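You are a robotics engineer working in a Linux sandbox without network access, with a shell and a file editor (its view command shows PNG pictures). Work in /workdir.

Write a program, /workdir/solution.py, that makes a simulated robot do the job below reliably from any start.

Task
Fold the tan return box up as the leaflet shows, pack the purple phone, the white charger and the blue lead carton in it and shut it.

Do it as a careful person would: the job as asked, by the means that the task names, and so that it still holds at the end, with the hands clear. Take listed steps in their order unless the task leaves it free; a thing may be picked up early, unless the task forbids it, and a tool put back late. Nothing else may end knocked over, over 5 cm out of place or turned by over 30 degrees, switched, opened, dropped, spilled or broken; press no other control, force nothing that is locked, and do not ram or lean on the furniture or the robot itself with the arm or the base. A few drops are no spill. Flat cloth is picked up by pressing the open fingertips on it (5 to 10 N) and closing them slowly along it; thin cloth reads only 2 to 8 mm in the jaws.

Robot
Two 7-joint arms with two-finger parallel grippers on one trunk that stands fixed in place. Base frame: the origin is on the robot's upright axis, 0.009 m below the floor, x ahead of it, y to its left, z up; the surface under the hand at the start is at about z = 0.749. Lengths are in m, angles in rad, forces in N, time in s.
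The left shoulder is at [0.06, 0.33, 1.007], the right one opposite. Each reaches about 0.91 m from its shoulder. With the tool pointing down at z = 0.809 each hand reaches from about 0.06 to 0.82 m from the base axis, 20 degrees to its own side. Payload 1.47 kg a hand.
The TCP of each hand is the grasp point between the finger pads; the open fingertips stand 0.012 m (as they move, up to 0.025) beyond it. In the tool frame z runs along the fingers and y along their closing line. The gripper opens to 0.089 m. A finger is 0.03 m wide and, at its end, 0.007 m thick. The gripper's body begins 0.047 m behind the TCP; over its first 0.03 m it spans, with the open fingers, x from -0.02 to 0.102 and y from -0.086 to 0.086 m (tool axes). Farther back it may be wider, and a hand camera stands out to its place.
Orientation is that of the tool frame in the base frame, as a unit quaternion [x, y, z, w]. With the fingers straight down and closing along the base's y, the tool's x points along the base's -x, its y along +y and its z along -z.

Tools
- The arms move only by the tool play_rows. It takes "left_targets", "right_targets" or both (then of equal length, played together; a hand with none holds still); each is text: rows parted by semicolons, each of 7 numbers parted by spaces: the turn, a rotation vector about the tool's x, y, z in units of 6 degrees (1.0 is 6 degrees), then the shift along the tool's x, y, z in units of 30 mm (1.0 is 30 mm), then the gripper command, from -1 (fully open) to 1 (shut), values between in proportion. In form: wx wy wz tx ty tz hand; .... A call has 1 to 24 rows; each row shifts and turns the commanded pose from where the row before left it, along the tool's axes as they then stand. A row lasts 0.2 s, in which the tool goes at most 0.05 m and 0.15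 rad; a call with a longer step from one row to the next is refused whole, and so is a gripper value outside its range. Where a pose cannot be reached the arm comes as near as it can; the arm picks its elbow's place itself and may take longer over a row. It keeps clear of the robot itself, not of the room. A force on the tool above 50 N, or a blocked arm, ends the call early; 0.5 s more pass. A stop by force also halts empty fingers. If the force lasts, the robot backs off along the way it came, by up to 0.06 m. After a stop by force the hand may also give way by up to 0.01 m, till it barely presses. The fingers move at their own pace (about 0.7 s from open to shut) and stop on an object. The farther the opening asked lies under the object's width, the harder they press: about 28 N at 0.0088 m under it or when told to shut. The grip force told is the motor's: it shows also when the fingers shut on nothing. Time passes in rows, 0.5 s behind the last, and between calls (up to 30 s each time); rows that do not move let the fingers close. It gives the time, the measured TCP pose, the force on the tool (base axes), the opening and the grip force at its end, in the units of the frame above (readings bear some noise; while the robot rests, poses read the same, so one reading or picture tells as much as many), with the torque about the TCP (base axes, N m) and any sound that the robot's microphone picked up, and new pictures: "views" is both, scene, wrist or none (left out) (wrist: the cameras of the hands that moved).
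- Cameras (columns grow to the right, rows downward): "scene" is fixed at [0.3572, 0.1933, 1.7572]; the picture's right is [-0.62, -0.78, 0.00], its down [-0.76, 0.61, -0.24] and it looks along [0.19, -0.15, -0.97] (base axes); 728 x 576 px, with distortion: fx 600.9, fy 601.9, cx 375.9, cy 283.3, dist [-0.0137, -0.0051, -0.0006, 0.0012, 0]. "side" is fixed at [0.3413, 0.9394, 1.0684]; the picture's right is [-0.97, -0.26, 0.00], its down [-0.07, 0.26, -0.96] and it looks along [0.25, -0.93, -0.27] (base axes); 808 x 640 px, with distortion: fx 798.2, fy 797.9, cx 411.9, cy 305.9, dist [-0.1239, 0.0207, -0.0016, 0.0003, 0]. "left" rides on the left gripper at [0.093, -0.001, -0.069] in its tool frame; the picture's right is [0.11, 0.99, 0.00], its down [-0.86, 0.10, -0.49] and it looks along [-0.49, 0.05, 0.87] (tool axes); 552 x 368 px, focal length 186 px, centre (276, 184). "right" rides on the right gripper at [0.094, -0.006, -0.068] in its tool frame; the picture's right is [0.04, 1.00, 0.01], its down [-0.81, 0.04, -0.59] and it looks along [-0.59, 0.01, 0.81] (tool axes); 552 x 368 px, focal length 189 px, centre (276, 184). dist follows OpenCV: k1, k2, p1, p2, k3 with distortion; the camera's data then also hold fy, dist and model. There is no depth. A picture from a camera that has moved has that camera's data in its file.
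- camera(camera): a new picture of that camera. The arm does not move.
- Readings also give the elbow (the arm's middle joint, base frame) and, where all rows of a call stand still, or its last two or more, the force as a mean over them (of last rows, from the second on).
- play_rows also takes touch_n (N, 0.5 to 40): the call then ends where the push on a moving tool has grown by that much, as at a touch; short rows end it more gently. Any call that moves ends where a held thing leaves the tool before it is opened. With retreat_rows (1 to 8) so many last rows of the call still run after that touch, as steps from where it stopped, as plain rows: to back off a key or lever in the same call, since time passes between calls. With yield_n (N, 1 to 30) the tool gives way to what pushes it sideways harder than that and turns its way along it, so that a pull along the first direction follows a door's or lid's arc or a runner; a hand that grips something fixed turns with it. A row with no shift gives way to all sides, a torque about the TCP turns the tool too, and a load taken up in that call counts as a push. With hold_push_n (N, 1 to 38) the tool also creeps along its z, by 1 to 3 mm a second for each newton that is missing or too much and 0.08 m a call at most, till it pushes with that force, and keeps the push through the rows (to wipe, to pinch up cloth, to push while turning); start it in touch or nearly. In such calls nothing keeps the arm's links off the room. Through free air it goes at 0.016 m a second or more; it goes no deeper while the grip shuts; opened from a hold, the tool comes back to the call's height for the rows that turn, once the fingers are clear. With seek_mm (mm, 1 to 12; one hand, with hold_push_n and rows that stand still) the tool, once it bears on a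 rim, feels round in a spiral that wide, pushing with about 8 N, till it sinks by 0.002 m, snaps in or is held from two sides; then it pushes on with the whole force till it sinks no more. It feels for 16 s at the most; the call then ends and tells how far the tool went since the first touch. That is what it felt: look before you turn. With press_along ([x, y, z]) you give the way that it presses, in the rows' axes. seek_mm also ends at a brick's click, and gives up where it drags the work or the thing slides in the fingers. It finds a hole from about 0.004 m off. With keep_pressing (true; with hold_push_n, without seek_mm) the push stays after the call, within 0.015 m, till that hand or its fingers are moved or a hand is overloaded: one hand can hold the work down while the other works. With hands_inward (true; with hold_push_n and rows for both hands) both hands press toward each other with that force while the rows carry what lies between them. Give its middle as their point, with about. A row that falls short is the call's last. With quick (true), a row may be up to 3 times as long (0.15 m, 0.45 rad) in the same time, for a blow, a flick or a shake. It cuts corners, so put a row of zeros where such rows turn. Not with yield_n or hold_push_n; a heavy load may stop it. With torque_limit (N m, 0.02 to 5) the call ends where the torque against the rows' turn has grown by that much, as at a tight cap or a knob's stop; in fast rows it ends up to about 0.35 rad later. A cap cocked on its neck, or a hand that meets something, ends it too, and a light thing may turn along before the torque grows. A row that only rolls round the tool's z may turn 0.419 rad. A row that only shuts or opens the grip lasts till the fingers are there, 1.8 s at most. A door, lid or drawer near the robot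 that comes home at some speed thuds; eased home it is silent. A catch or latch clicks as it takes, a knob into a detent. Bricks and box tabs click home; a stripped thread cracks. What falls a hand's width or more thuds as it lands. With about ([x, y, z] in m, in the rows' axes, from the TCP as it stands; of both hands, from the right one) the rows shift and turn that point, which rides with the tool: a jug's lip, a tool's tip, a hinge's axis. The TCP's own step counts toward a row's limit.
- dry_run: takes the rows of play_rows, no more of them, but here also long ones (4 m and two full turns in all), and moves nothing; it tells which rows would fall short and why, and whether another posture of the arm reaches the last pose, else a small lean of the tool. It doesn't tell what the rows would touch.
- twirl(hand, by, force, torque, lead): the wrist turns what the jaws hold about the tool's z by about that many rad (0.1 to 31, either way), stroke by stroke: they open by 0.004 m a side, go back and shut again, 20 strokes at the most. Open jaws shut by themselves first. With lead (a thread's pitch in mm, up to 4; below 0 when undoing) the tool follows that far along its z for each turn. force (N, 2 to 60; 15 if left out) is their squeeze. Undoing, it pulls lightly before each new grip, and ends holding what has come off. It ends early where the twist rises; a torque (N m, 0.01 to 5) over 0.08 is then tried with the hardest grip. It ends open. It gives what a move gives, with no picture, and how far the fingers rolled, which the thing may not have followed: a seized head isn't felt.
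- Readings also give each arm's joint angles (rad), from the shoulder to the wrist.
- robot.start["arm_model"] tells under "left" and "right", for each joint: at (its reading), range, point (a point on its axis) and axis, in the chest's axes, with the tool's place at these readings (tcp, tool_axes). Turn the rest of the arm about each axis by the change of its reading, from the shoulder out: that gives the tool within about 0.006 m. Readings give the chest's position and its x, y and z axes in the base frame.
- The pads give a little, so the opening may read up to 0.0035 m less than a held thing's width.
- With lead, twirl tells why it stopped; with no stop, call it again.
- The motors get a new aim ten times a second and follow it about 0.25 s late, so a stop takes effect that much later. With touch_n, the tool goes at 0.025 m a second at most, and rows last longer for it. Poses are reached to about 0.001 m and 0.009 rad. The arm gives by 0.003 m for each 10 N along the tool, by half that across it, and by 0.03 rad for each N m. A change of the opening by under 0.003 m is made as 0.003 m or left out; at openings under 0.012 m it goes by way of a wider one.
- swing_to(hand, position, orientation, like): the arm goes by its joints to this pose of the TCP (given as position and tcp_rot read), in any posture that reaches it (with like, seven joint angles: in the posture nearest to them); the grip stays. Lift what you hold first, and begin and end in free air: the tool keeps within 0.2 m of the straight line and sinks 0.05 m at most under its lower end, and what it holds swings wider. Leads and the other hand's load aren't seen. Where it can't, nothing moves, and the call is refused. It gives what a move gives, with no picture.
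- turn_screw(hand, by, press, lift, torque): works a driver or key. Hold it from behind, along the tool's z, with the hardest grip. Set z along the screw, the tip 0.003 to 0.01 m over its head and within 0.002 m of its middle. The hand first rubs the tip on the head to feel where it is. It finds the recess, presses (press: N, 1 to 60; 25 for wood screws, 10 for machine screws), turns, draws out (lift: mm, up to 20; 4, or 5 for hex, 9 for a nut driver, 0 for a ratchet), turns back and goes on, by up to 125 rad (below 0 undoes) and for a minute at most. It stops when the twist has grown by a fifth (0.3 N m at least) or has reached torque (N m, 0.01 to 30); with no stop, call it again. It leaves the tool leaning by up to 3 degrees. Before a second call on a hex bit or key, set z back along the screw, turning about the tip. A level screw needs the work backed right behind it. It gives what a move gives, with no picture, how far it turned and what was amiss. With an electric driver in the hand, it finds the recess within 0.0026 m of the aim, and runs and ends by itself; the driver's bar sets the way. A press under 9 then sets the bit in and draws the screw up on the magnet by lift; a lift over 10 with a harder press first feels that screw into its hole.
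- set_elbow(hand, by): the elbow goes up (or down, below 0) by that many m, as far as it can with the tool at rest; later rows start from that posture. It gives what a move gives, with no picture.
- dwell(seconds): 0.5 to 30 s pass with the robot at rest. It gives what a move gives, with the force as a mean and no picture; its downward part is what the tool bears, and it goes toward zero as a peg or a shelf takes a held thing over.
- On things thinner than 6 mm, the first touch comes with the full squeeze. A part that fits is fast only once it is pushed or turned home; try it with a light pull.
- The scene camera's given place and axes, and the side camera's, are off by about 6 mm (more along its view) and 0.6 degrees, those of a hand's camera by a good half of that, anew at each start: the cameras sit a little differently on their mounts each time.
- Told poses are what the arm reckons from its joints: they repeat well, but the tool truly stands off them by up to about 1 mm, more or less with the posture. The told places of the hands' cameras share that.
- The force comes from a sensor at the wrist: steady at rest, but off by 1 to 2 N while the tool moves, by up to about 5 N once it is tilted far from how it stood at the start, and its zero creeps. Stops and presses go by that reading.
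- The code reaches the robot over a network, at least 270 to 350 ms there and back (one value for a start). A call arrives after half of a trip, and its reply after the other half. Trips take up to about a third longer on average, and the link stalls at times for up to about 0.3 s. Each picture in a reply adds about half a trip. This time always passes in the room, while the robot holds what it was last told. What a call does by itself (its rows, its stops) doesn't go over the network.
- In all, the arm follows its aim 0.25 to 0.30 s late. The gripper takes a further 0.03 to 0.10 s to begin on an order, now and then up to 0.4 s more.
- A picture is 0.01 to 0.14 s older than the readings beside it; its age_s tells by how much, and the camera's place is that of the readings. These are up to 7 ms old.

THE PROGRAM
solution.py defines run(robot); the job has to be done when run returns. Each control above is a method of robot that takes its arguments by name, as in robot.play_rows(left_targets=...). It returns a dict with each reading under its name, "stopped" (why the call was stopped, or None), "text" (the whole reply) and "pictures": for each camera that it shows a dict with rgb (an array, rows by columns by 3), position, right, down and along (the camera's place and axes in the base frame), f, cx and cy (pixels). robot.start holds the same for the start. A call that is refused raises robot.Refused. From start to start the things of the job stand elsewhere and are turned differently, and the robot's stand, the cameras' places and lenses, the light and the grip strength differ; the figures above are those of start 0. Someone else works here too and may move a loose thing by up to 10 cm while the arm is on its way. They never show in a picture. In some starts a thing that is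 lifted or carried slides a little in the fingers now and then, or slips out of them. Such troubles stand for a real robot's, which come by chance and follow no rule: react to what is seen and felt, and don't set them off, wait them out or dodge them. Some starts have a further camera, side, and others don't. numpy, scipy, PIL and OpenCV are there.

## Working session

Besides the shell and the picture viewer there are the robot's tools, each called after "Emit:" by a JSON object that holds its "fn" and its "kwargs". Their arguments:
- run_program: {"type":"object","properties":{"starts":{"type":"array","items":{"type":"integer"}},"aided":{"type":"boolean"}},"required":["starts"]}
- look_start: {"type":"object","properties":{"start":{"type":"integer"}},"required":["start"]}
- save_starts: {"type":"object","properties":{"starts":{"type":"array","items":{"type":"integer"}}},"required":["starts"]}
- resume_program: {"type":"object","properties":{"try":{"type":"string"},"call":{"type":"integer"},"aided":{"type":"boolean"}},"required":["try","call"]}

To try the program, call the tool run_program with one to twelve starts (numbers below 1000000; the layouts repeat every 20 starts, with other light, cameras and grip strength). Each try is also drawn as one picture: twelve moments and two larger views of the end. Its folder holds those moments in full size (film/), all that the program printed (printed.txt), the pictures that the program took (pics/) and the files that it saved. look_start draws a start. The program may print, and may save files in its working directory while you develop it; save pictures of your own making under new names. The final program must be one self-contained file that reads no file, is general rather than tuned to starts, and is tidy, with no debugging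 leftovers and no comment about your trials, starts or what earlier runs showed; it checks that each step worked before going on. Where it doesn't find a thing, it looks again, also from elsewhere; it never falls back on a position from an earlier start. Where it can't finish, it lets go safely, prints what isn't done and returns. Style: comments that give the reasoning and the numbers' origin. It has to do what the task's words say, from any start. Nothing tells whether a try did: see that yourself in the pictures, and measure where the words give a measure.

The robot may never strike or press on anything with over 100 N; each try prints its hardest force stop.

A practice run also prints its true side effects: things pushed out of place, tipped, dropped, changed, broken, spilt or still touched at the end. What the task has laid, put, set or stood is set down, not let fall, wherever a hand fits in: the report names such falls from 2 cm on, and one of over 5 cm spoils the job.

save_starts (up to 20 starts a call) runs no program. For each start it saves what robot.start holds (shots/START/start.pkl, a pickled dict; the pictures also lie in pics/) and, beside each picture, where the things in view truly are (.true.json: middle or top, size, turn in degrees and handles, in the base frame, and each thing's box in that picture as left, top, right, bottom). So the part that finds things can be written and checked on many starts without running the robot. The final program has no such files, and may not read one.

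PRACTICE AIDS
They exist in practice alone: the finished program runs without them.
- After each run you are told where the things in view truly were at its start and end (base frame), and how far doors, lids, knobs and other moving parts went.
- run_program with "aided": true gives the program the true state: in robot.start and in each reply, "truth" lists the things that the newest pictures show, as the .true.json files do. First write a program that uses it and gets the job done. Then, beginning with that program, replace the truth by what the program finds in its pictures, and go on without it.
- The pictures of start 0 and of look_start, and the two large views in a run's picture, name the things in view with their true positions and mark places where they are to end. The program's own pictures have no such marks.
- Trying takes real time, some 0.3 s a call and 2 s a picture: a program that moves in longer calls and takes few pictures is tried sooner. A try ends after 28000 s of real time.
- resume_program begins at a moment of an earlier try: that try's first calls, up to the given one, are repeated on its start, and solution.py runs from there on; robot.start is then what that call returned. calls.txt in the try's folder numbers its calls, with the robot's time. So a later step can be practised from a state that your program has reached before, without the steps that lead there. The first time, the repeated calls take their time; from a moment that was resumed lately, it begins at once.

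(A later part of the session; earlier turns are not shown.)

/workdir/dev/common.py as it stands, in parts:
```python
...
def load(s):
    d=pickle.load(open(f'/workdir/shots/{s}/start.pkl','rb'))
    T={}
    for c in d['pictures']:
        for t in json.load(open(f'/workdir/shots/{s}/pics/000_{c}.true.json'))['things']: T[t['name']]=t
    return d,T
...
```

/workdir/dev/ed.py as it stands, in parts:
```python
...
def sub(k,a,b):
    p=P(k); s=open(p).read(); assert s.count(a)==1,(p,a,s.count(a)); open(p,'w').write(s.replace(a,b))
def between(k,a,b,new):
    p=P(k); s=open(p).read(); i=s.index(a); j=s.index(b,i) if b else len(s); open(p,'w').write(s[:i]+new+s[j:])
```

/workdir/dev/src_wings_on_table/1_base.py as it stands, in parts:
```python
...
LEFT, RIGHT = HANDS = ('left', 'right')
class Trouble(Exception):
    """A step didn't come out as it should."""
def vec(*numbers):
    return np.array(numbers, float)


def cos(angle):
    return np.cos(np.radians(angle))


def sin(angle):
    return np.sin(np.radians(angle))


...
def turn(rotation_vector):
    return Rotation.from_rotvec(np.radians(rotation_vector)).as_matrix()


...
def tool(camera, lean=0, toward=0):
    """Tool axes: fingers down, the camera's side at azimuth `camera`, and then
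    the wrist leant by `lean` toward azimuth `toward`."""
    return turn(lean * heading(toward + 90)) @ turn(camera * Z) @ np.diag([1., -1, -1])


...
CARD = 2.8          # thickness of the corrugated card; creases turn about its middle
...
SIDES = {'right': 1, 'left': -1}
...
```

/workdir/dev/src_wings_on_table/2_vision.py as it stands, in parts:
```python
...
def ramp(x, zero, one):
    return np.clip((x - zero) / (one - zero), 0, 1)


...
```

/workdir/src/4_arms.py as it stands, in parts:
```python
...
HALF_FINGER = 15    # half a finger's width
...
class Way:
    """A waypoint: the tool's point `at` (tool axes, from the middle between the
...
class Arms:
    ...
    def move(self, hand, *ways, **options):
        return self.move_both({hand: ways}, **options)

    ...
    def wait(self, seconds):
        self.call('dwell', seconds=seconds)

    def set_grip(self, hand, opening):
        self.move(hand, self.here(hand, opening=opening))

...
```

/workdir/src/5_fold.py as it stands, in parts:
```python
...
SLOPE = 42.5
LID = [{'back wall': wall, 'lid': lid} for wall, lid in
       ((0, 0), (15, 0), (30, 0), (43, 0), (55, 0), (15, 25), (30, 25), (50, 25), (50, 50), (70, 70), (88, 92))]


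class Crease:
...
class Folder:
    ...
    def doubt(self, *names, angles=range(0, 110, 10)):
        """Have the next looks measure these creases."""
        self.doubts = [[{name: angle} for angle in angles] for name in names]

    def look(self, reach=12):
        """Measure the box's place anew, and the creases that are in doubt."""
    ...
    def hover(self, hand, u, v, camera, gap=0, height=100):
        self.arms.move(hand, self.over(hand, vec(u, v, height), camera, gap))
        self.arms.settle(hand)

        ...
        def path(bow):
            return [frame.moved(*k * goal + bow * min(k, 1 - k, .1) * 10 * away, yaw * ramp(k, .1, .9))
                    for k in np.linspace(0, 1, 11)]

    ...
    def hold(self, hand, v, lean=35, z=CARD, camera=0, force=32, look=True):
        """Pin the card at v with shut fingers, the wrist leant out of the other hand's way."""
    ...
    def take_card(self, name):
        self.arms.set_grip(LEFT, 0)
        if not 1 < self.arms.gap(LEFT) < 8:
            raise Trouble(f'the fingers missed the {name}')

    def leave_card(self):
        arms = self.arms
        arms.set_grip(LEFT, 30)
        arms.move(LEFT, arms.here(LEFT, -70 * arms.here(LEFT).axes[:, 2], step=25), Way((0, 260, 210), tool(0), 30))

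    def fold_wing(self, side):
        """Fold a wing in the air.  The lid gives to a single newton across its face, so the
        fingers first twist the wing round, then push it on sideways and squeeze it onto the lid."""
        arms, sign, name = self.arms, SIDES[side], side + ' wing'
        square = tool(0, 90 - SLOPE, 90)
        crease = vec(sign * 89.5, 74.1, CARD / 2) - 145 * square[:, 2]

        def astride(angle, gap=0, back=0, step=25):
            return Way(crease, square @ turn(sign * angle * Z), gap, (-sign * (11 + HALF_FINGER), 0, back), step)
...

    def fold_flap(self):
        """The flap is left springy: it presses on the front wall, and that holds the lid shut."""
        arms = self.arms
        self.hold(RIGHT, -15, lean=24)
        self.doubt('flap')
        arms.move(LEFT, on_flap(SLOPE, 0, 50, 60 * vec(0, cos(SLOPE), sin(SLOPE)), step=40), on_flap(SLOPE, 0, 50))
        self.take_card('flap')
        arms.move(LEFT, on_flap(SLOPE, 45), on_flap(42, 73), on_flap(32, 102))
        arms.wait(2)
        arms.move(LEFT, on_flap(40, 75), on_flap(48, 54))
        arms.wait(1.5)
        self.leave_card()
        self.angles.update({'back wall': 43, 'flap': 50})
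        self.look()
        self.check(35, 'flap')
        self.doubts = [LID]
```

```bash
cd /workdir && ./t 76.39 'wing' | cut -c1-230 | head -40; echo ------; ./t 76.31 'wing' | cut -c1-230 | head -36
```

```text
===== fold the lid's right wing
[213] let_go R:-2.9,-10.5,88.6 F-0.1,0.0,0.1 g0.0/20 |  | box -0.6,0.3 -0
[214] hold L:-20.5,268.8,170.1 F0.7,0.3,-0.6 g30.0/0 R:-0.6,53.8,88.2 F-0.1,0.6,0.4 g0.0/21 |  | box -0.6,0.3 -0
   look err [ 0.4 -1.1] -0.07 BW=42(42.0) LID=0(-0.6)
[217] hold R:-0.8,54.1,4.0 F-2.8,-1.5,26.2 g0.0/20 | BW=42 | box -0.6,1.1 -0
[218] hold R:-0.8,54.1,4.0 F-3.9,-2.5,27.9 g0.0/20 |  | box 0.4,1.1 -0
[219] fold_wing L:115.2,180.7,99.1 F0.1,-0.0,-0.2 g49.9/0 |  | box 0.4,1.1 -0
[220] take_card L:115.3,179.4,98.1 F-1.5,-0.1,-0.2 g2.9/25 |  | box 0.4,1.1 -0
[221] fold_wing L:76.5,165.1,114.2 F3.4,-2.4,-3.7 g3.2/25 | BW=44 F=-23 RW=121 | box 0.4,1.1 -0
[222] wait l:76.3,165.4,114.2 F2.2,-2.0,-3.3 g3.2/25 r:-0.5,54.8,3.7 F-2.6,-1.3,27.1 g0.0/21 |  | box 0.4,2.1 -0
[223] fold_wing L:99.2,163.8,116.1 F-3.2,-1.2,-2.2 g3.2/25 | F=-4 RW=68 | box 0.4,2.1 -0
[224] fold_wing L:99.6,163.8,115.6 F0.1,0.1,-0.3 g16.1/0 | BW=42 | box 0.4,2.1 -0
[225] fold_wing L:100.4,213.4,162.2 F0.1,0.3,-0.5 g16.1/0 |  | box 0.4,2.1 -0
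[226] fold_wing L:128.3,178.7,101.4 F0.1,0.3,-0.5 g37.9/0 |  | box 0.4,2.1 -0
[227] fold_wing L:97.5,177.9,99.3 F0.4,0.2,-0.5 g37.9/0 |  | box 0.4,2.1 -0
[228] fold_wing L:88.1,180.9,104.1 F10.7,0.3,1.5 g29.3/25 | BW=38 F=1 LID=4 | box -0.5,4.1 3
[229] fold_wing L:87.7,180.9,104.2 F9.6,1.0,2.4 g29.3/25 |  | box -0.5,4.1 3
[230] wait l:87.0,180.9,104.0 F8.3,1.2,2.6 g29.3/25 r:-3.2,57.1,4.2 F-4.9,0.2,27.7 g0.0/20 |  | box -0.5,4.1 3
[231] fold_wing L:86.9,180.7,104.4 F0.7,-0.7,0.2 g29.3/25 |  | box -0.5,4.1 3
[232] fold_wing L:0.6,259.8,210.3 F0.7,0.2,-0.2 g30.0/0 | LID=0 | box -0.5,4.1 3
   look err [-1.4 -0.9] -0.39 RW=67(67.4)
!!!!! TROUBLE the right wing stands at only 67 degrees
[235] withdraw L:13.1,255.4,210.8 F1.0,0.3,-0.6 g40.0/0 R:0.8,53.7,5.3 F0.1,0.8,2.8 g0.0/20 |  | box 1.2,0.9 1
[236] withdraw L:13.2,255.5,210.6 F1.1,0.4,-0.6 g40.0/0 R:-18.7,52.9,129.4 F-0.2,0.1,0.2 g0.0/21 | RW=66 | box 1.2,0.9 1
[237] withdraw L:-19.8,269.0,169.3 F0.6,0.2,-0.5 g30.0/0 R:-21.3,-191.0,169.6 F-0.4,0.0,0.0 g30.0/0 |  | box 1.2,0.9 1
   look err [-0.5 -1. ] -0.04 RW=67(65.7)
[240] hold L:-19.8,269.2,169.2 F1.0,-0.1,-0.4 g30.0/0 R:-0.1,54.0,89.7 F-0.1,0.6,0.2 g0.0/22 |  | box 0.5,1.0 0
   look err [-0.5 -1.3] -0.01 RW=66(65.7)
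[243] hold R:-0.2,54.4,4.0 F-3.9,-1.9,28.9 g0.0/22 |  | box 0.5,1.3 0
[244] hold R:-0.0,54.3,4.0 F-5.0,-2.7,30.5 g0.0/22 |  | box 0.5,1.3 0
[245] fold_wing L:127.8,178.5,100.5 F0.5,0.5,-0.5 g37.9/0 |  | box 0.5,1.3 0
[246] fold_wing L:97.2,177.5,99.8 F0.5,-0.0,-0.3 g37.9/0 |  | box 0.5,1.3 0
[247] fold_wing L:88.4,180.5,104.1 F12.0,1.1,1.7 g28.8/25 | LID=3 | box 0.7,4.3 2
[248] fold_wing L:87.8,180.7,104.2 F10.4,1.4,2.3 g28.8/25 |  | box 0.7,4.3 2
[249] wait l:87.2,180.8,104.3 F8.6,1.9,2.8 g28.8/25 r:-2.0,57.6,4.0 F-4.8,-0.3,29.9 g0.0/22 |  | box 0.7,4.3 3
[250] fold_wing L:87.1,180.8,104.7 F0.6,-0.5,-0.1 g28.8/24 | BW=40 | box 0.7,4.3 3
[251] fold_wing L:0.8,259.2,210.1 F0.5,-0.0,-0.1 g29.5/0 | LID=0 | box 1.7,4.2 2
   look err [-0.8 -1.4] -0.25 RW=66(66.2)
!!!!! TROUBLE the right wing stands at only 66 degrees
[254] withdraw L:10.5,255.1,209.7 F0.4,0.5,-0.3 g39.6/0 R:1.0,55.0,5.2 F-1.2,-0.6,4.0 g0.0/23 |  | box 1.0,1.2 0
------
===== fold the lid's right wing
[204] let_go R:-0.6,-12.5,88.0 F-1.1,-0.1,-0.1 g0.0/21 |  | box 0.8,-0.0 0
[205] hold L:-19.7,269.6,168.7 F0.1,0.4,0.2 g30.1/0 R:-1.3,53.6,87.1 F-0.8,-0.1,-0.5 g0.0/21 |  | box 0.8,-0.0 0
   look err [-0.2  0.2] 0.07 BW=43(41.4) LID=0(-0.4)
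[208] hold R:-1.1,52.8,4.0 F-1.6,-3.3,32.1 g0.0/20 |  | box 0.6,-0.1 0
[209] fold_wing L:114.5,180.4,97.8 F0.5,0.8,0.6 g49.9/0 |  | box 0.6,-0.1 0
[210] take_card L:114.9,179.8,97.2 F1.7,1.1,2.0 g2.8/25 |  | box 0.6,-0.1 0
[211] fold_wing L:75.9,165.2,113.3 F3.6,-1.5,-1.1 g3.1/25 | BW=40 F=-22 LID=2 RW=121 | box 0.6,-0.1 0
[212] wait l:75.7,165.5,113.2 F1.8,-0.6,-0.9 g3.1/25 r:-1.3,53.2,4.0 F-1.8,-2.8,32.1 g0.0/21 |  | box 0.9,0.8 0
[213] fold_wing L:99.0,164.2,114.7 F-2.4,-0.4,-0.9 g3.1/25 | F=-4 RW=68 | box 0.9,0.8 0
[214] fold_wing L:99.6,164.0,114.7 F0.9,0.6,0.5 g16.1/0 |  | box 0.9,0.8 0
[215] fold_wing L:99.1,215.0,161.3 F0.7,0.7,0.7 g16.1/0 |  | box 0.9,0.8 0
[216] fold_wing L:128.4,179.1,99.2 F1.1,0.1,0.6 g38.1/0 |  | box 0.9,0.8 0
[217] fold_wing L:97.6,179.4,99.3 F4.5,1.0,1.0 g38.1/0 | RW=109 | box 0.9,0.8 0
[218] fold_wing L:83.6,179.6,99.6 F6.6,0.8,0.5 g8.4/3 | F=1 RW=165 | box 0.9,0.8 0
[219] fold_wing L:82.5,180.0,99.6 F4.3,1.8,1.6 g8.4/3 |  | box -0.1,1.1 0
[220] wait l:82.4,180.1,99.5 F3.9,2.0,1.8 g8.4/3 r:-2.3,54.2,3.9 F-2.6,-1.7,32.4 g0.0/20 |  | box -0.1,1.1 0
[221] fold_wing L:81.4,179.6,98.9 F3.6,1.4,1.3 g16.4/1 | RW=149 | box -0.1,1.1 0
[222] fold_wing L:0.3,260.0,209.1 F0.4,0.4,-0.1 g30.4/0 | BW=38 LID=-0 | box -0.1,1.1 0
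   look err [-1.8 -0.3] -0.03 RW=92(148.9)
===== fold the lid's left wing
[225] fold_wing L:-115.6,180.7,98.2 F1.0,0.9,0.5 g50.5/0 |  | box 1.6,0.3 -0
[226] take_card L:-115.6,179.3,96.5 F-0.5,0.1,0.7 g2.8/25 | BW=41 | box 1.6,0.3 -0
[227] fold_wing L:-74.6,165.0,113.7 F5.5,-3.5,-3.1 g3.1/24 | F=-18 LW=121 | box 1.6,0.3 -0
[228] wait l:-74.6,164.9,113.8 F3.1,-2.1,-1.5 g3.1/25 r:-0.2,54.0,3.9 F-2.3,-1.0,32.0 g0.0/21 |  | box 1.6,0.3 -0
[229] fold_wing L:-99.1,163.5,114.7 F5.2,-3.6,-3.0 g3.1/25 | F=-4 LW=68 LID=2 | box 1.9,1.3 -0
[230] fold_wing L:-99.6,163.0,114.7 F0.9,0.7,0.5 g16.1/0 | LID=0 | box 1.9,1.3 -0
[231] fold_wing L:-99.8,215.5,161.9 F1.0,0.6,0.6 g16.1/0 |  | box 1.9,1.3 -0
[232] fold_wing L:-128.3,179.6,100.0 F0.8,0.6,0.4 g38.1/0 |  | box 1.9,1.3 -0
[233] fold_wing L:-97.6,179.7,99.8 F-2.1,0.0,-0.8 g38.1/0 | LW=106 | box 1.9,1.3 -0
[234] fold_wing L:-82.7,179.4,99.9 F-4.6,1.0,0.9 g8.7/3 | F=1 LW=164 | box 1.9,1.3 -0
[235] fold_wing L:-81.9,179.8,99.6 F-1.9,0.5,0.5 g9.3/4 |  | box 2.8,1.1 -0
[236] wait l:-81.6,179.8,99.7 F-0.8,-0.1,0.4 g9.3/4 r:0.8,54.1,3.8 F-0.9,0.1,31.2 g0.0/21 |  | box 2.8,1.1 -0
[237] fold_wing L:-81.3,179.9,99.9 F-0.6,0.8,0.6 g16.4/0 | LW=150 | box 2.8,1.1 -0
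[238] fold_wing L:-0.0,259.8,208.5 F0.7,0.0,0.0 g30.4/0 | BW=38 | box 2.8,1.1 -0
   look err [-0.2  1.5] 0.70 LW=0(149.8)
```

```bash
cd /workdir && ls runs/076_start31/ runs/076_start31/pics | tail -30; cat v; cat dev/t8.py; ls start0/pics; ls dev
```

```text
292_right.json
292_right.png
301_left.json
301_left.png
303_right.json
303_right.png
307_left.json
307_left.png
308_right.json
308_right.png
310_left.json
310_left.png
311_right.json
311_right.png
321_left.json
321_left.png
322_right.json
322_right.png
326_left.json
326_left.png
327_right.json
327_right.png
329_left.json
329_left.png
330_right.json
330_right.png
340_left.json
340_left.png
341_right.json
341_right.png
#!/usr/bin/env python3
"v run pattern [cols] [scale] [x0 y0 x1 y1]"
import sys,glob,cv2,numpy as np,re
a=sys.argv
d=sorted(glob.glob('/workdir/runs/*/'))[-1] if a[1]=='-' else glob.glob('/workdir/runs/%03d_start%s/'%(int(a[1].split('.')[0]),(a[1].split('.')+['*'])[1]))[0]
f=[x for x in sorted(glob.glob(d+'pics/*.png')+glob.glob(d+'*.png')+glob.glob(d+'film/*.png')) if re.search(a[2],x[len(d):]) and '/000_' not in x]
cols=int(a[3]) if len(a)>3 else 3; sc=float(a[4]) if len(a)>4 else 1
ims=[]
for x in f:
    im=cv2.imread(x)
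    if len(a)>5: x0,y0,x1,y1=map(int,a[5:9]); im=im[y0:y1,x0:x1]
    im=(255*(im/255.)**.75).astype(np.uint8)
    im=cv2.resize(im,None,fx=sc,fy=sc,interpolation=cv2.INTER_CUBIC if sc>1 else cv2.INTER_AREA); cv2.putText(im,x.split('/')[-1][:-4],(3,14),0,.5,(0,255,0),1); ims.append(im)
h=max(i.shape[0] for i in ims); w=max(i.shape[1] for i in ims); cols=min(cols,len(ims))
o=np.zeros((h*-(-len(ims)//cols),w*cols,3),np.uint8)
for k,i in enumerate(ims): o[k//cols*h:k//cols*h+i.shape[0],k%cols*w:k%cols*w+i.shape[1]]=i
cv2.imwrite('/workdir/dev/a.png',o); print(len(f),o.shape)
import sys; from t4 import *
run=sys.argv[1]; ns=list(map(int,sys.argv[2:])); ims=[]
for a,b in pairs(run):
    if a['n'] not in ns and b['n'] not in ns: continue
    V=[mk(a),mk(b)]; T=b['T']; fr=Frame(*b['frame']); t=true_frame(T,fr.origin[2]); true={n:x['now'] for n,x in T.items() if 'now' in x and abs(x['now'])>3}
    f=fit_box(V,fr,true); print(a['n'],f and (t.from_base(f[0].origin),f[0].yaw-t.yaw),true,a['mounts'])
    ims+=[draw(r,v,*(f or (t,true))) for r,v in zip((a,b),V)]
sheet(ims,2)
000_left.json
000_left.png
000_right.json
000_right.png
000_scene.json
000_scene.png
000_side.json
000_side.png
a.png
b.png
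blank.png
col.py
common.py
comp.py
e1.py
e2.py
e3.py
ed.py
geo.py
jt.py
lay.pkl
lib0.py
m.py
m66.pkl
prim.py
rect.py
src_wings_on_table
t1.py
t10.py
t11.py
t12.py
t2.py
t3.py
t4.py
t5.py
t6.py
t7.py
t8.py
t9.py
top.py
vw.py
z.py
```

```bash
cd /workdir && ls runs/076_start31/pics | tail -44 | grep png | tr '\n' ' '; ./v 76.31 'pics/(2[6-9][0-9])_' 4 0.9; cat dev/t4.py | head -40
```

```text
265_left.png 266_right.png 282_left.png 283_right.png 288_left.png 289_right.png 291_left.png 292_right.png 301_left.png 303_right.png 307_left.png 308_right.png 310_left.png 311_right.png 321_left.png 322_right.png 326_left.png 327_right.png 329_left.png 330_right.png 340_left.png 341_right.png 8 (662, 1988, 3)
import sys,time; from vw import *
globals().update(lib()); np.set_printoptions(precision=1,suppress=True,linewidth=200)
src=open('/workdir/src/9_dev.py').read(); exec(src[src.index('def true_frame'):src.index('def pack_state')])
def mk(r):
    o=LEFT if r['cam']==RIGHT else RIGHT; p,A,_=r['poses'][o]
    return View(r['pic'],r['cast'],r['mounts'].get(r['cam'],np.zeros(6)),[Prism(rectangle(180,100)[:,:2]+(25,0),290,A,p-320*A[:,2])])
def pairs(run):
    R=views(run); return [(a,b) for a,b in zip(R,R[1:]) if a['where'].startswith('look') and a['cam']=='left' and b['cam']=='right']
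def draw(r,v,f,ang):
    im=r['pic']['rgb'].copy(); im=cv2.resize(im,None,fx=1.5,fy=1.5); m=Match(v,f,ang,3); e=m.misfit(place_panels(f,ang))
    for p in box_prisms(f,ang).values():
        for q in v.project(p.contour(v.eye,4)[:,0]):
            if abs(q).max()<999: cv2.circle(im,tuple((q*1.5+.25).round().astype(int)),0,(0,0,255),-1)
    for q,x in zip(m.edge,e): cv2.circle(im,tuple((q*1.5+.25).round().astype(int)),1,(0,255,0) if abs(x)<1.5 else (255,0,0),-1)
    return im
if __name__=='__main__':
  for a,b in pairs(52):
    V=[mk(a),mk(b)]; T=b['T']; fr=Frame(*b['frame']); t=true_frame(T,fr.origin[2]); true={n:x['now'] for n,x in T.items() if 'now' in x and abs(x['now'])>3}
    t0=time.time()
    if not a['mounts']: f=fit_box(V[:1],fr,{},free_z=True)
    else:
        ang=dict(true)
        for n in ('right side','left side'):
            ang=likeliest(V,fr,[ang|{n:x} for x in range(0,110,10)])
        f=fit_box(V,fr,ang,('right side','left side'))
    print(a['n'],a['where'],f and (t.from_base(f[0].origin)[:2],round(f[0].yaw-t.yaw,2),{n:(round(x),true.get(n,0)) for n,x in f[1].items() if 'side' in n}),'%.1fs'%(time.time()-t0))
  print(sorted(T))
```

View /workdir/dev/a.png

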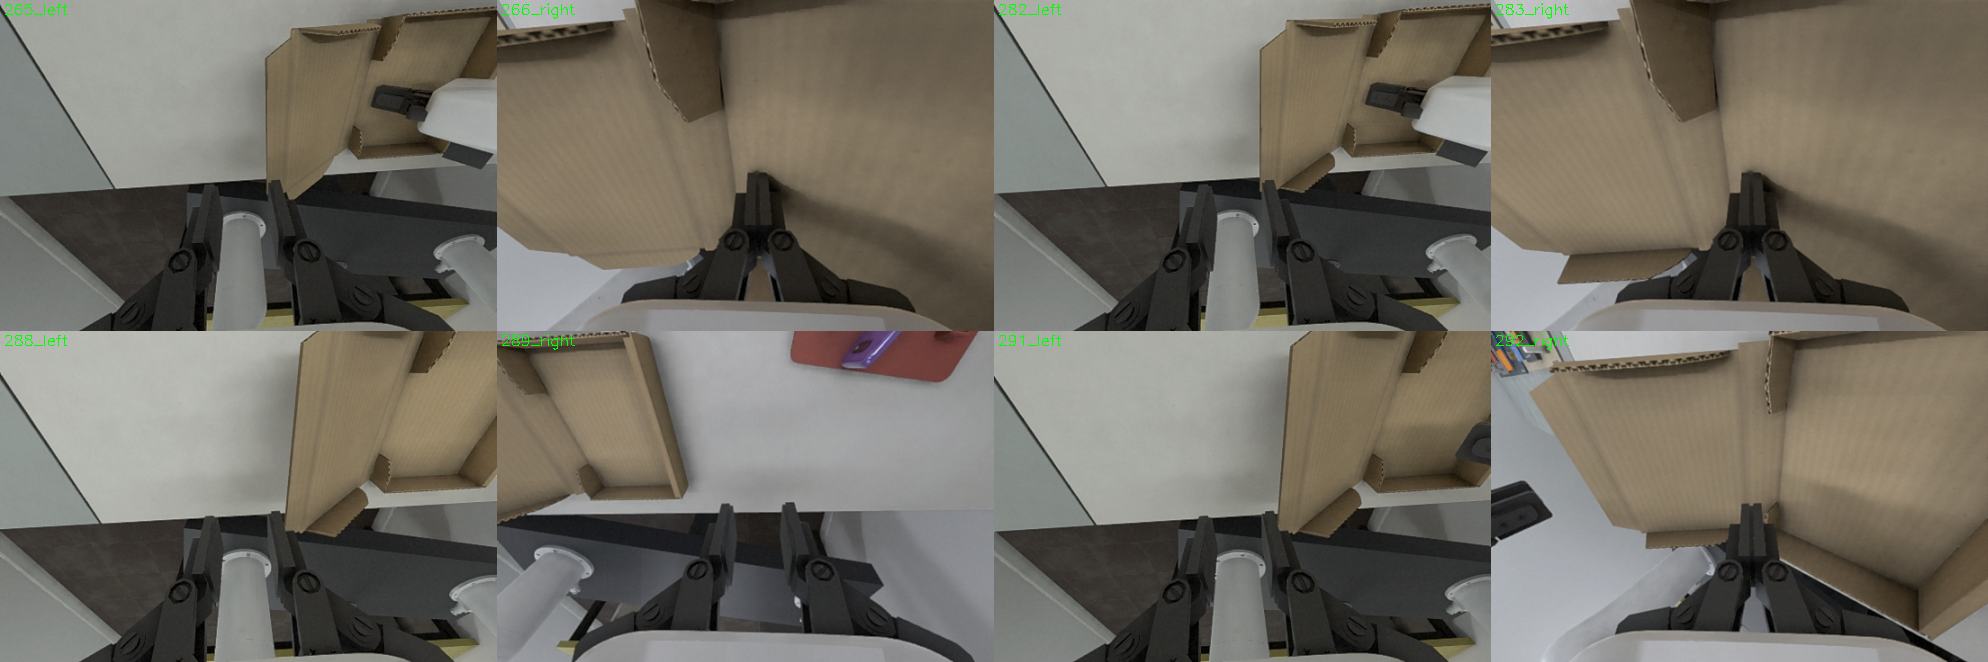

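```bash
cd /workdir && ./t 76.26 'wing' | cut -c1-200 | sed -n 2,24p; echo ------; ./t 76.14 'wing' | cut -c1-200 | sed -n 2,38p
```

```text
[226] let_go R:2.9,-11.7,87.5 F-1.7,-0.8,-0.3 g0.0/23 |  | box 0.3,0.2 -0
[227] hold L:-19.9,270.4,169.5 F-0.1,0.3,-0.8 g30.0/0 R:1.4,52.5,87.6 F-2.2,-1.2,-0.2 g0.0/22 |  | box 0.3,0.2 -0
   look err [-0.  -0.6] 0.07 BW=42(41.7) LID=0(-0.5)
[230] hold R:-0.3,54.2,3.7 F-2.9,-3.3,31.8 g0.0/23 |  | box -0.2,1.0 -0
[231] fold_wing L:115.3,180.6,99.1 F-0.6,0.5,-1.4 g49.9/0 |  | box -0.2,1.0 -0
[232] take_card L:114.8,179.9,97.7 F-0.9,-0.7,-1.4 g2.7/24 |  | box -0.2,1.0 -0
[233] fold_wing L:76.5,165.1,114.0 F2.5,-2.4,-5.1 g3.1/25 | F=-24 RW=122 | box -0.2,1.0 -0
[234] wait l:76.1,165.4,114.0 F1.5,-2.2,-4.7 g3.1/25 r:-0.6,54.7,3.7 F-2.6,-2.4,31.8 g0.0/22 |  | box -0.2,1.0 -0
[235] fold_wing L:98.4,163.7,116.1 F-3.1,-1.8,-3.3 g2.7/25 | BW=44 F=-4 RW=68 | box -0.2,1.0 -0
[236] fold_wing L:98.4,163.7,115.8 F-0.7,0.5,-1.1 g16.0/0 | BW=42 | box -0.2,1.0 -0
[237] fold_wing L:99.9,215.4,163.2 F-0.4,0.6,-1.4 g16.0/0 |  | box -0.2,1.0 -0
[238] fold_wing L:128.4,179.5,100.5 F-0.7,0.6,-1.7 g37.8/0 |  | box -0.2,1.0 -0
[239] fold_wing L:97.3,179.1,100.1 F2.2,1.2,-0.4 g37.8/0 | RW=106 | box -0.2,1.0 -0
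[240] fold_wing L:81.0,180.2,99.0 F-1.1,0.8,-1.3 g9.0/4 | F=0 RW=166 | box -0.3,2.0 1 stopped in row 5 (left hand): the held thing left the tool; the commanded pose is now the measured one
[241] fold_wing L:81.8,178.8,100.4 F2.1,-0.7,-2.8 g9.0/4 R:-0.4,55.4,3.7 F-4.1,-3.5,36.0 g0.0/23 |  | box 0.7,2.1 -0
[242] fold_wing L:81.4,179.2,100.2 F1.6,0.7,-1.6 g9.0/4 |  | box 0.7,2.1 1
[243] wait l:81.3,179.0,100.5 F1.2,0.2,-1.6 g9.0/3 r:-0.5,55.5,3.7 F-4.0,-2.8,35.6 g0.0/22 |  | box 0.7,2.1 1
[244] fold_wing L:81.2,179.0,100.5 F1.0,0.8,-0.5 g16.8/1 | RW=149 | box 0.7,2.1 1
[245] fold_wing L:-0.3,259.7,209.9 F-0.3,0.1,-1.2 g30.0/0 | BW=40 | box 0.7,2.1 1
   look err [-0.6 -0.3] 0.03 RW=75(149.1)
!!!!! TROUBLE the right wing stands at only 75 degrees
[248] withdraw L:2.3,257.5,210.3 F0.3,-0.2,-0.7 g40.2/0 R:0.5,53.7,4.8 F-4.1,-2.5,5.9 g0.0/23 |  | box 1.0,0.1 0
[249] withdraw L:2.4,257.5,210.2 F-0.2,-0.3,-0.5 g40.2/0 R:-18.4,53.6,126.5 F-2.4,-1.4,-0.4 g0.0/23 | RW=98 | box 1.0,0.1 0
------
[210] let_go R:-4.7,-8.2,87.3 F-0.5,0.1,-0.4 g0.0/21 |  | box -0.6,0.7 0
[211] hold L:-20.3,269.5,168.9 F0.0,0.0,-0.1 g30.0/0 R:-1.7,54.4,87.0 F-0.9,0.2,-0.2 g0.0/21 |  | box -0.6,0.7 0
   look err [ 1.  -1.1] 0.11 BW=42(42.1) LID=0(-0.4)
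[214] hold R:0.1,54.6,3.9 F-1.7,-2.3,27.9 g0.0/21 |  | box -1.0,1.1 0
[215] hold R:0.2,54.6,3.9 F-1.7,-2.5,30.4 g0.0/20 |  | box -1.0,1.1 0
[216] fold_wing L:114.1,179.9,98.2 F-0.1,0.1,0.1 g49.9/0 |  | box -1.0,1.1 0
[217] take_card L:114.3,178.5,96.8 F-0.3,-1.0,-0.2 g2.9/25 |  | box -1.0,1.1 0
[218] fold_wing L:75.7,164.3,113.1 F3.8,-2.9,-3.0 g3.1/25 | F=-24 RW=122 | box -1.0,1.1 0
[219] wait l:75.3,164.5,113.2 F2.5,-2.1,-2.8 g3.1/25 r:-0.1,55.3,3.9 F-1.6,-1.9,30.5 g0.0/21 |  | box -1.0,1.1 0
[220] fold_wing L:98.1,163.4,114.8 F-4.7,-1.5,-1.3 g3.1/25 | F=-4 RW=67 | box -1.1,2.1 0
[221] fold_wing L:98.5,163.1,114.6 F-0.3,-0.4,0.1 g16.1/0 |  | box -1.1,2.1 0
[222] fold_wing L:100.0,213.6,160.9 F-0.5,-0.2,-0.1 g16.1/0 |  | box -1.1,2.1 0
[223] fold_wing L:128.3,178.1,99.7 F-0.3,-0.2,0.2 g37.9/0 |  | box -1.1,2.1 0
[224] fold_wing L:97.9,178.2,98.7 F2.8,0.5,1.3 g37.9/0 | RW=105 | box -1.1,2.1 0
[225] fold_wing L:82.5,178.3,98.4 F2.9,0.5,0.5 g5.5/5 | F=0 RW=172 | box -1.1,2.1 0
[226] fold_wing L:82.2,178.5,98.2 F2.5,0.6,0.7 g6.0/5 |  | box -1.1,2.1 0
[227] wait l:82.1,178.6,98.2 F2.3,0.6,0.6 g6.0/4 r:-0.6,55.9,3.9 F-2.1,-1.0,29.8 g0.0/21 |  | box -1.1,2.1 0
[228] fold_wing L:81.9,178.3,98.3 F1.2,-0.6,0.0 g16.1/1 | BW=41 RW=149 | box -1.1,2.1 0
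[229] fold_wing L:0.2,259.4,207.6 F-0.1,-0.2,-0.2 g30.5/0 | BW=39 | box -1.1,2.1 0
   look err [-0.6 -0.2] 0.06 RW=95(148.9)
===== fold the lid's left wing
[232] fold_wing L:-116.3,180.8,97.2 F-0.7,-0.4,-0.1 g50.4/0 |  | box 0.8,0.0 0
[233] take_card L:-116.3,179.2,96.2 F-1.9,-0.7,-0.1 g2.9/25 | BW=42 | box 0.8,0.0 0
[234] fold_wing L:-75.0,163.9,112.9 F3.3,-3.6,-2.2 g3.1/25 | BW=40 F=-21 LW=121 LID=2 | box 0.8,0.0 0
[235] wait l:-75.2,164.0,112.8 F2.7,-3.4,-2.2 g3.1/25 r:1.5,54.3,4.0 F-1.9,-0.3,29.6 g0.0/21 |  | box 0.8,0.0 0
[236] fold_wing L:-99.6,163.3,114.0 F2.7,-3.3,-1.9 g3.1/25 | F=-4 LW=68 | box 0.6,1.0 0
[237] fold_wing L:-99.4,163.1,114.9 F-0.3,-0.2,0.2 g16.1/0 | LID=0 | box 0.6,1.0 0
[238] fold_wing L:-100.4,214.7,161.4 F-0.5,-0.6,-0.1 g16.1/0 |  | box 0.6,1.0 0
[239] fold_wing L:-128.9,178.8,99.7 F-0.3,-0.2,0.1 g37.9/0 |  | box 0.6,1.0 0
[240] fold_wing L:-97.8,178.9,100.3 F-3.5,-0.2,-0.1 g37.9/0 | LW=107 | box 0.6,1.0 0
[241] fold_wing L:-82.1,179.0,100.5 F-0.6,-0.2,-0.1 g9.1/3 | BW=42 F=0 LW=164 | box 0.8,0.0 0 stopped in row 5 (left hand): the held thing left the tool; the commanded pose is now the measured one
[242] fold_wing L:-82.0,178.9,100.7 F-3.6,-0.9,-0.9 g9.1/4 R:2.5,54.5,3.8 F-2.0,-0.3,30.8 g0.0/20 |  | box 1.6,1.2 0
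[243] fold_wing L:-81.5,179.1,101.1 F-2.5,-1.5,-0.1 g9.1/4 |  | box 1.6,1.2 0
[244] wait l:-81.1,179.3,101.3 F-1.8,-1.7,-0.1 g9.1/4 r:3.0,54.6,3.8 F-1.4,0.4,30.3 g0.0/21 |  | box 1.6,1.2 0
[245] fold_wing L:-80.8,180.5,101.1 F-1.1,-0.7,-0.5 g16.3/2 | LW=148 | box 1.6,1.2 0
[246] fold_wing L:-0.1,260.9,209.3 F-0.2,0.4,-0.4 g30.0/0 | BW=40 | box 1.6,1.2 0
   look err [-0.6  0.1] 0.04 LW=39(148.2)
```

```bash
cd /workdir && sed -n 215,223p runs/076_start31/calls.txt | cut -c1-400; ls runs/076_start31; grep -n "set_grip(LEFT, 0)" -B3 -A3 solution.py | sed -n 1,40p; diff <(sed -n '/def fold_wing/,/def fold_flap/p' solution.py) <(sed -n '/def fold_wing/,/def fold_flap/p' src/5_fold.py)
```

```text
215 476.1 s play_rows
216 479.4 s play_rows
217 481.3 s play_rows
218 483.2 s play_rows
219 489.1 s play_rows
220 492.1 s dwell
221 493.4 s play_rows
222 497.7 s play_rows
223 498.1 s camera
calls.txt
film
film.png
log.pkl
pics
printed.txt
solution.py
states.pkl
trace.txt
views.pkl
1367-        self.check(30, 'back wall')
1368-
1369-    def take_card(self, name):
1370:        self.arms.set_grip(LEFT, 0)
1371-        if not 1 < self.arms.gap(LEFT) < 8:
1372-            raise Trouble(f'the fingers missed the {name}')
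1373-
--
1407-        arms.move(LEFT, push(70, 38, off=14, back=68, step=30), push(70, 38, off=14, step=25))
1408-        arms.move(LEFT, push(70, 38, off=3), push(90, 38, 4), push(108, 38, 5))
1409-        arms.move(LEFT, *[push(112, 28, 5)] * 2, push(132, 23, 5), push(150, 16, 5), push(164, 8, 4))
1410:        arms.set_grip(LEFT, 0)
1411-        arms.wait(2)
1412-        squeezed = arms.gap(LEFT)
1413-        arms.set_grip(LEFT, 16)
```

```bash
cd /workdir && sed -n 224,228p runs/076_start14/calls.txt; sed -n 227,231p runs/076_start39/calls.txt; grep -E '^\[(21[7-9]|22[01])\]' runs/076_start31/trace.txt | cut -c1-250; python3 - <<'E'
import pickle
f=open('runs/076_start31/log.pkl','rb')
while True:
    try: n,o=pickle.load(f)
    except EOFError: break
    if 217<=n<=221: print(n,o['time_s'],o['left_finger_gap'],o['left_gripper_force'],o['left_wrist_torque'],o['stopped'],[k for k in o if k not in ('truth',)] if n==219 else '')
E
```

```text
224 509.7 s play_rows
225 511.6 s play_rows
226 517.6 s play_rows
227 520.4 s dwell
228 523.1 s play_rows
227 500.8 s play_rows
228 502.7 s play_rows
229 503.7 s play_rows
230 506.5 s dwell
231 508.1 s play_rows
[217] 481s fold_wing<att L:97.6,179.4,99.3 F4.5,1.0,1.0 g38.1/0 r:-1.2,53.4,4.0 F-1.9,-2.1,32.3 g0.0/20 | RW=109 | box 0.9,0.8 0
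[218] 483s fold_wing<att L:83.6,179.6,99.6 F6.6,0.8,0.5 g8.4/3 r:-2.0,54.0,3.9 F-1.8,-1.4,32.2 g0.0/21 | F=1 RW=165 | box 0.9,0.8 0
[219] 489s fold_wing<att L:82.5,180.0,99.6 F4.3,1.8,1.6 g8.4/3 r:-2.2,54.2,3.9 F-2.4,-1.7,32.2 g0.0/21 |  | box -0.1,1.1 0
[220] 492s wait<fold_wing<att l:82.4,180.1,99.5 F3.9,2.0,1.8 g8.4/3 r:-2.3,54.2,3.9 F-2.6,-1.7,32.4 g0.0/20 |  | box -0.1,1.1 0
[221] 493s fold_wing<att L:81.4,179.6,98.9 F3.6,1.4,1.3 g16.4/1 r:-2.3,54.2,3.9 F-2.7,-1.7,32.3 g0.0/20 | RW=149 | box -0.1,1.1 0
217 481.3 0.0381 0.3 [0.0, 0.09, 0.01] None 
218 483.2 0.0084 3.2 [-0.01, 0.0, 0.03] None 
219 489.1 0.0084 2.9 [-0.02, 0.05, -0.01] None ['stopped', 'time_s', 'left_position', 'left_tcp_rot', 'left_wrist_force', 'left_mean force', 'left_wrist_torque', 'left_finger_gap', 'left_gripper_force', 'left_joint angles', 'left_elbow', 'right_position', 'right_tcp_rot', 'right_wrist_force', 'right_mean force', 'right_wrist_torque', 'right_finger_gap', 'right_gripper_force', 'right_joint angles', 'right_elbow', "left joints allow a turn about the tool's z of", 'chest position', 'chest axes']
220 492.1 0.0084 2.9 [-0.03, 0.07, -0.03] None 
221 493.4 0.0164 0.9 [-0.07, 0.08, -0.07] None 
```

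```bash
cd /workdir && cat dev/ed.py && python3 - <<'E'
import sys; sys.path.insert(0,'dev')
from ed import *
between(5,"    def fold_wing(self, side):","    def fold_flap(self):",'''    def crease_wing(self, side):
        """Fold a wing in the air.  The lid gives to a single newton across its face, so the
        fingers first twist the wing round, then push it on sideways and squeeze it onto the lid."""
        arms, sign, name = self.arms, SIDES[side], side + ' wing'
        square = tool(0, 90 - SLOPE, 90)
        crease = vec(sign * 89.5, 74.1, CARD / 2) - 145 * square[:, 2]

        def astride(angle, gap=0, back=0, step=25):
            return Way(crease, square @ turn(sign * angle * Z), gap, (-sign * (11 + HALF_FINGER), 0, back), step)

        def push(angle, gap, force=0, off=0, back=0, step=8):
            """A corner of the upper finger on the wing, the lower finger behind the lid.
            It starts low, lest it ride over the wing's edge."""
            out = 17 + 6 * ramp(angle, 70, 110)
            corner = vec(sign * (out * cos(angle) + CARD / 2 * sin(angle) + off), out * sin(angle), 0)
            return Way(crease + square @ corner, square, gap, (-sign * HALF_FINGER, gap / 2, back), step,
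                       -sign * force * X)

        start = self.angles.get(name, 0)
        arms.move(LEFT, BEHIND_LID, astride(start, 50, 70, 40), astride(start, 50))
        self.take_card(name)
        arms.move(LEFT, astride(122))
        arms.wait(1.5)
        arms.move(LEFT, astride(68))
        arms.set_grip(LEFT, 16)
        self.angles[name] = 67
        arms.move(LEFT, astride(68, 16, 68), push(70, 38, off=14, back=68, step=30), push(70, 38, off=14, step=25))
        arms.move(LEFT, push(70, 38, off=3), push(90, 38, 4), push(108, 38, 5))
        arms.move(LEFT, *[push(112, 28, 5)] * 2, push(132, 23, 5), push(150, 16, 5), push(164, 8, 4))
        arms.wait(4)
        arms.set_grip(LEFT, 16)
        arms.move(LEFT, push(140, 27), push(115, 38), push(90, 38), push(88, 38, off=12),
                  push(88, 38, off=12, back=68, step=25), BEHIND_LID)
        self.angles[name] = 95

    def fold_wing(self, side):
        name = side + ' wing'
        self.hold(RIGHT, 50)
        self.doubt(name)
        self.doubts.insert(0, LID)
        for _ in range(3):
            # Only from nearly over the crease does the wing's outline tell its angle.
            self.hover(LEFT, 55 * SIDES[side], 110, 90, 30, 190)
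            self.look()
            if self.angles[name] > 84:
                return self.arms.move(LEFT, BEHIND_LID)
            self.crease_wing(side)
        raise Trouble(f"the {name} doesn't stay folded")

''')
sub(5,"step=25), Way((0, 260, 210), tool(0), 30))\n\n    def crease_wing","step=25), BEHIND_LID)\n\n    def crease_wing")
sub(5,"(50, 50), (70, 70), (88, 92))]\n","(50, 50), (70, 70), (88, 92))]\nBEHIND_LID = Way((0, 260, 210), tool(0), 30)\n")
E
sed -n '/def leave_card/,/def crease_wing/p;/def fold_wing/,/def fold_flap/p' src/5_fold.py; ./mk e1
```

```text
def P(k):
    import glob; return glob.glob(f'/workdir/src/{k}*.py')[0]
def sub(k,a,b):
    p=P(k); s=open(p).read(); assert s.count(a)==1,(p,a,s.count(a)); open(p,'w').write(s.replace(a,b))
def between(k,a,b,new):
    p=P(k); s=open(p).read(); i=s.index(a); j=s.index(b,i) if b else len(s); open(p,'w').write(s[:i]+new+s[j:])
    def leave_card(self):
        arms = self.arms
        arms.set_grip(LEFT, 30)
        arms.move(LEFT, arms.here(LEFT, -70 * arms.here(LEFT).axes[:, 2], step=25), BEHIND_LID)

    def crease_wing(self, side):
    def fold_wing(self, side):
        name = side + ' wing'
        self.hold(RIGHT, 50)
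        self.doubt(name)
        self.doubts.insert(0, LID)
        for _ in range(3):
            # Only from nearly over the crease does the wing's outline tell its angle.
            self.hover(LEFT, 55 * SIDES[side], 110, 90, 30, 190)
            self.look()
            if self.angles[name] > 84:
                return self.arms.move(LEFT, BEHIND_LID)
            self.crease_wing(side)
        raise Trouble(f"the {name} doesn't stay folded")

    def fold_flap(self):
```

```bash
cd /workdir && python3 - <<'E'
import sys; sys.path.insert(0,'dev')
from ed import *
sub(5,"                return self.arms.move(LEFT, BEHIND_LID)\n","                return\n")
E
./mk e1
```

```text
(no output)
```

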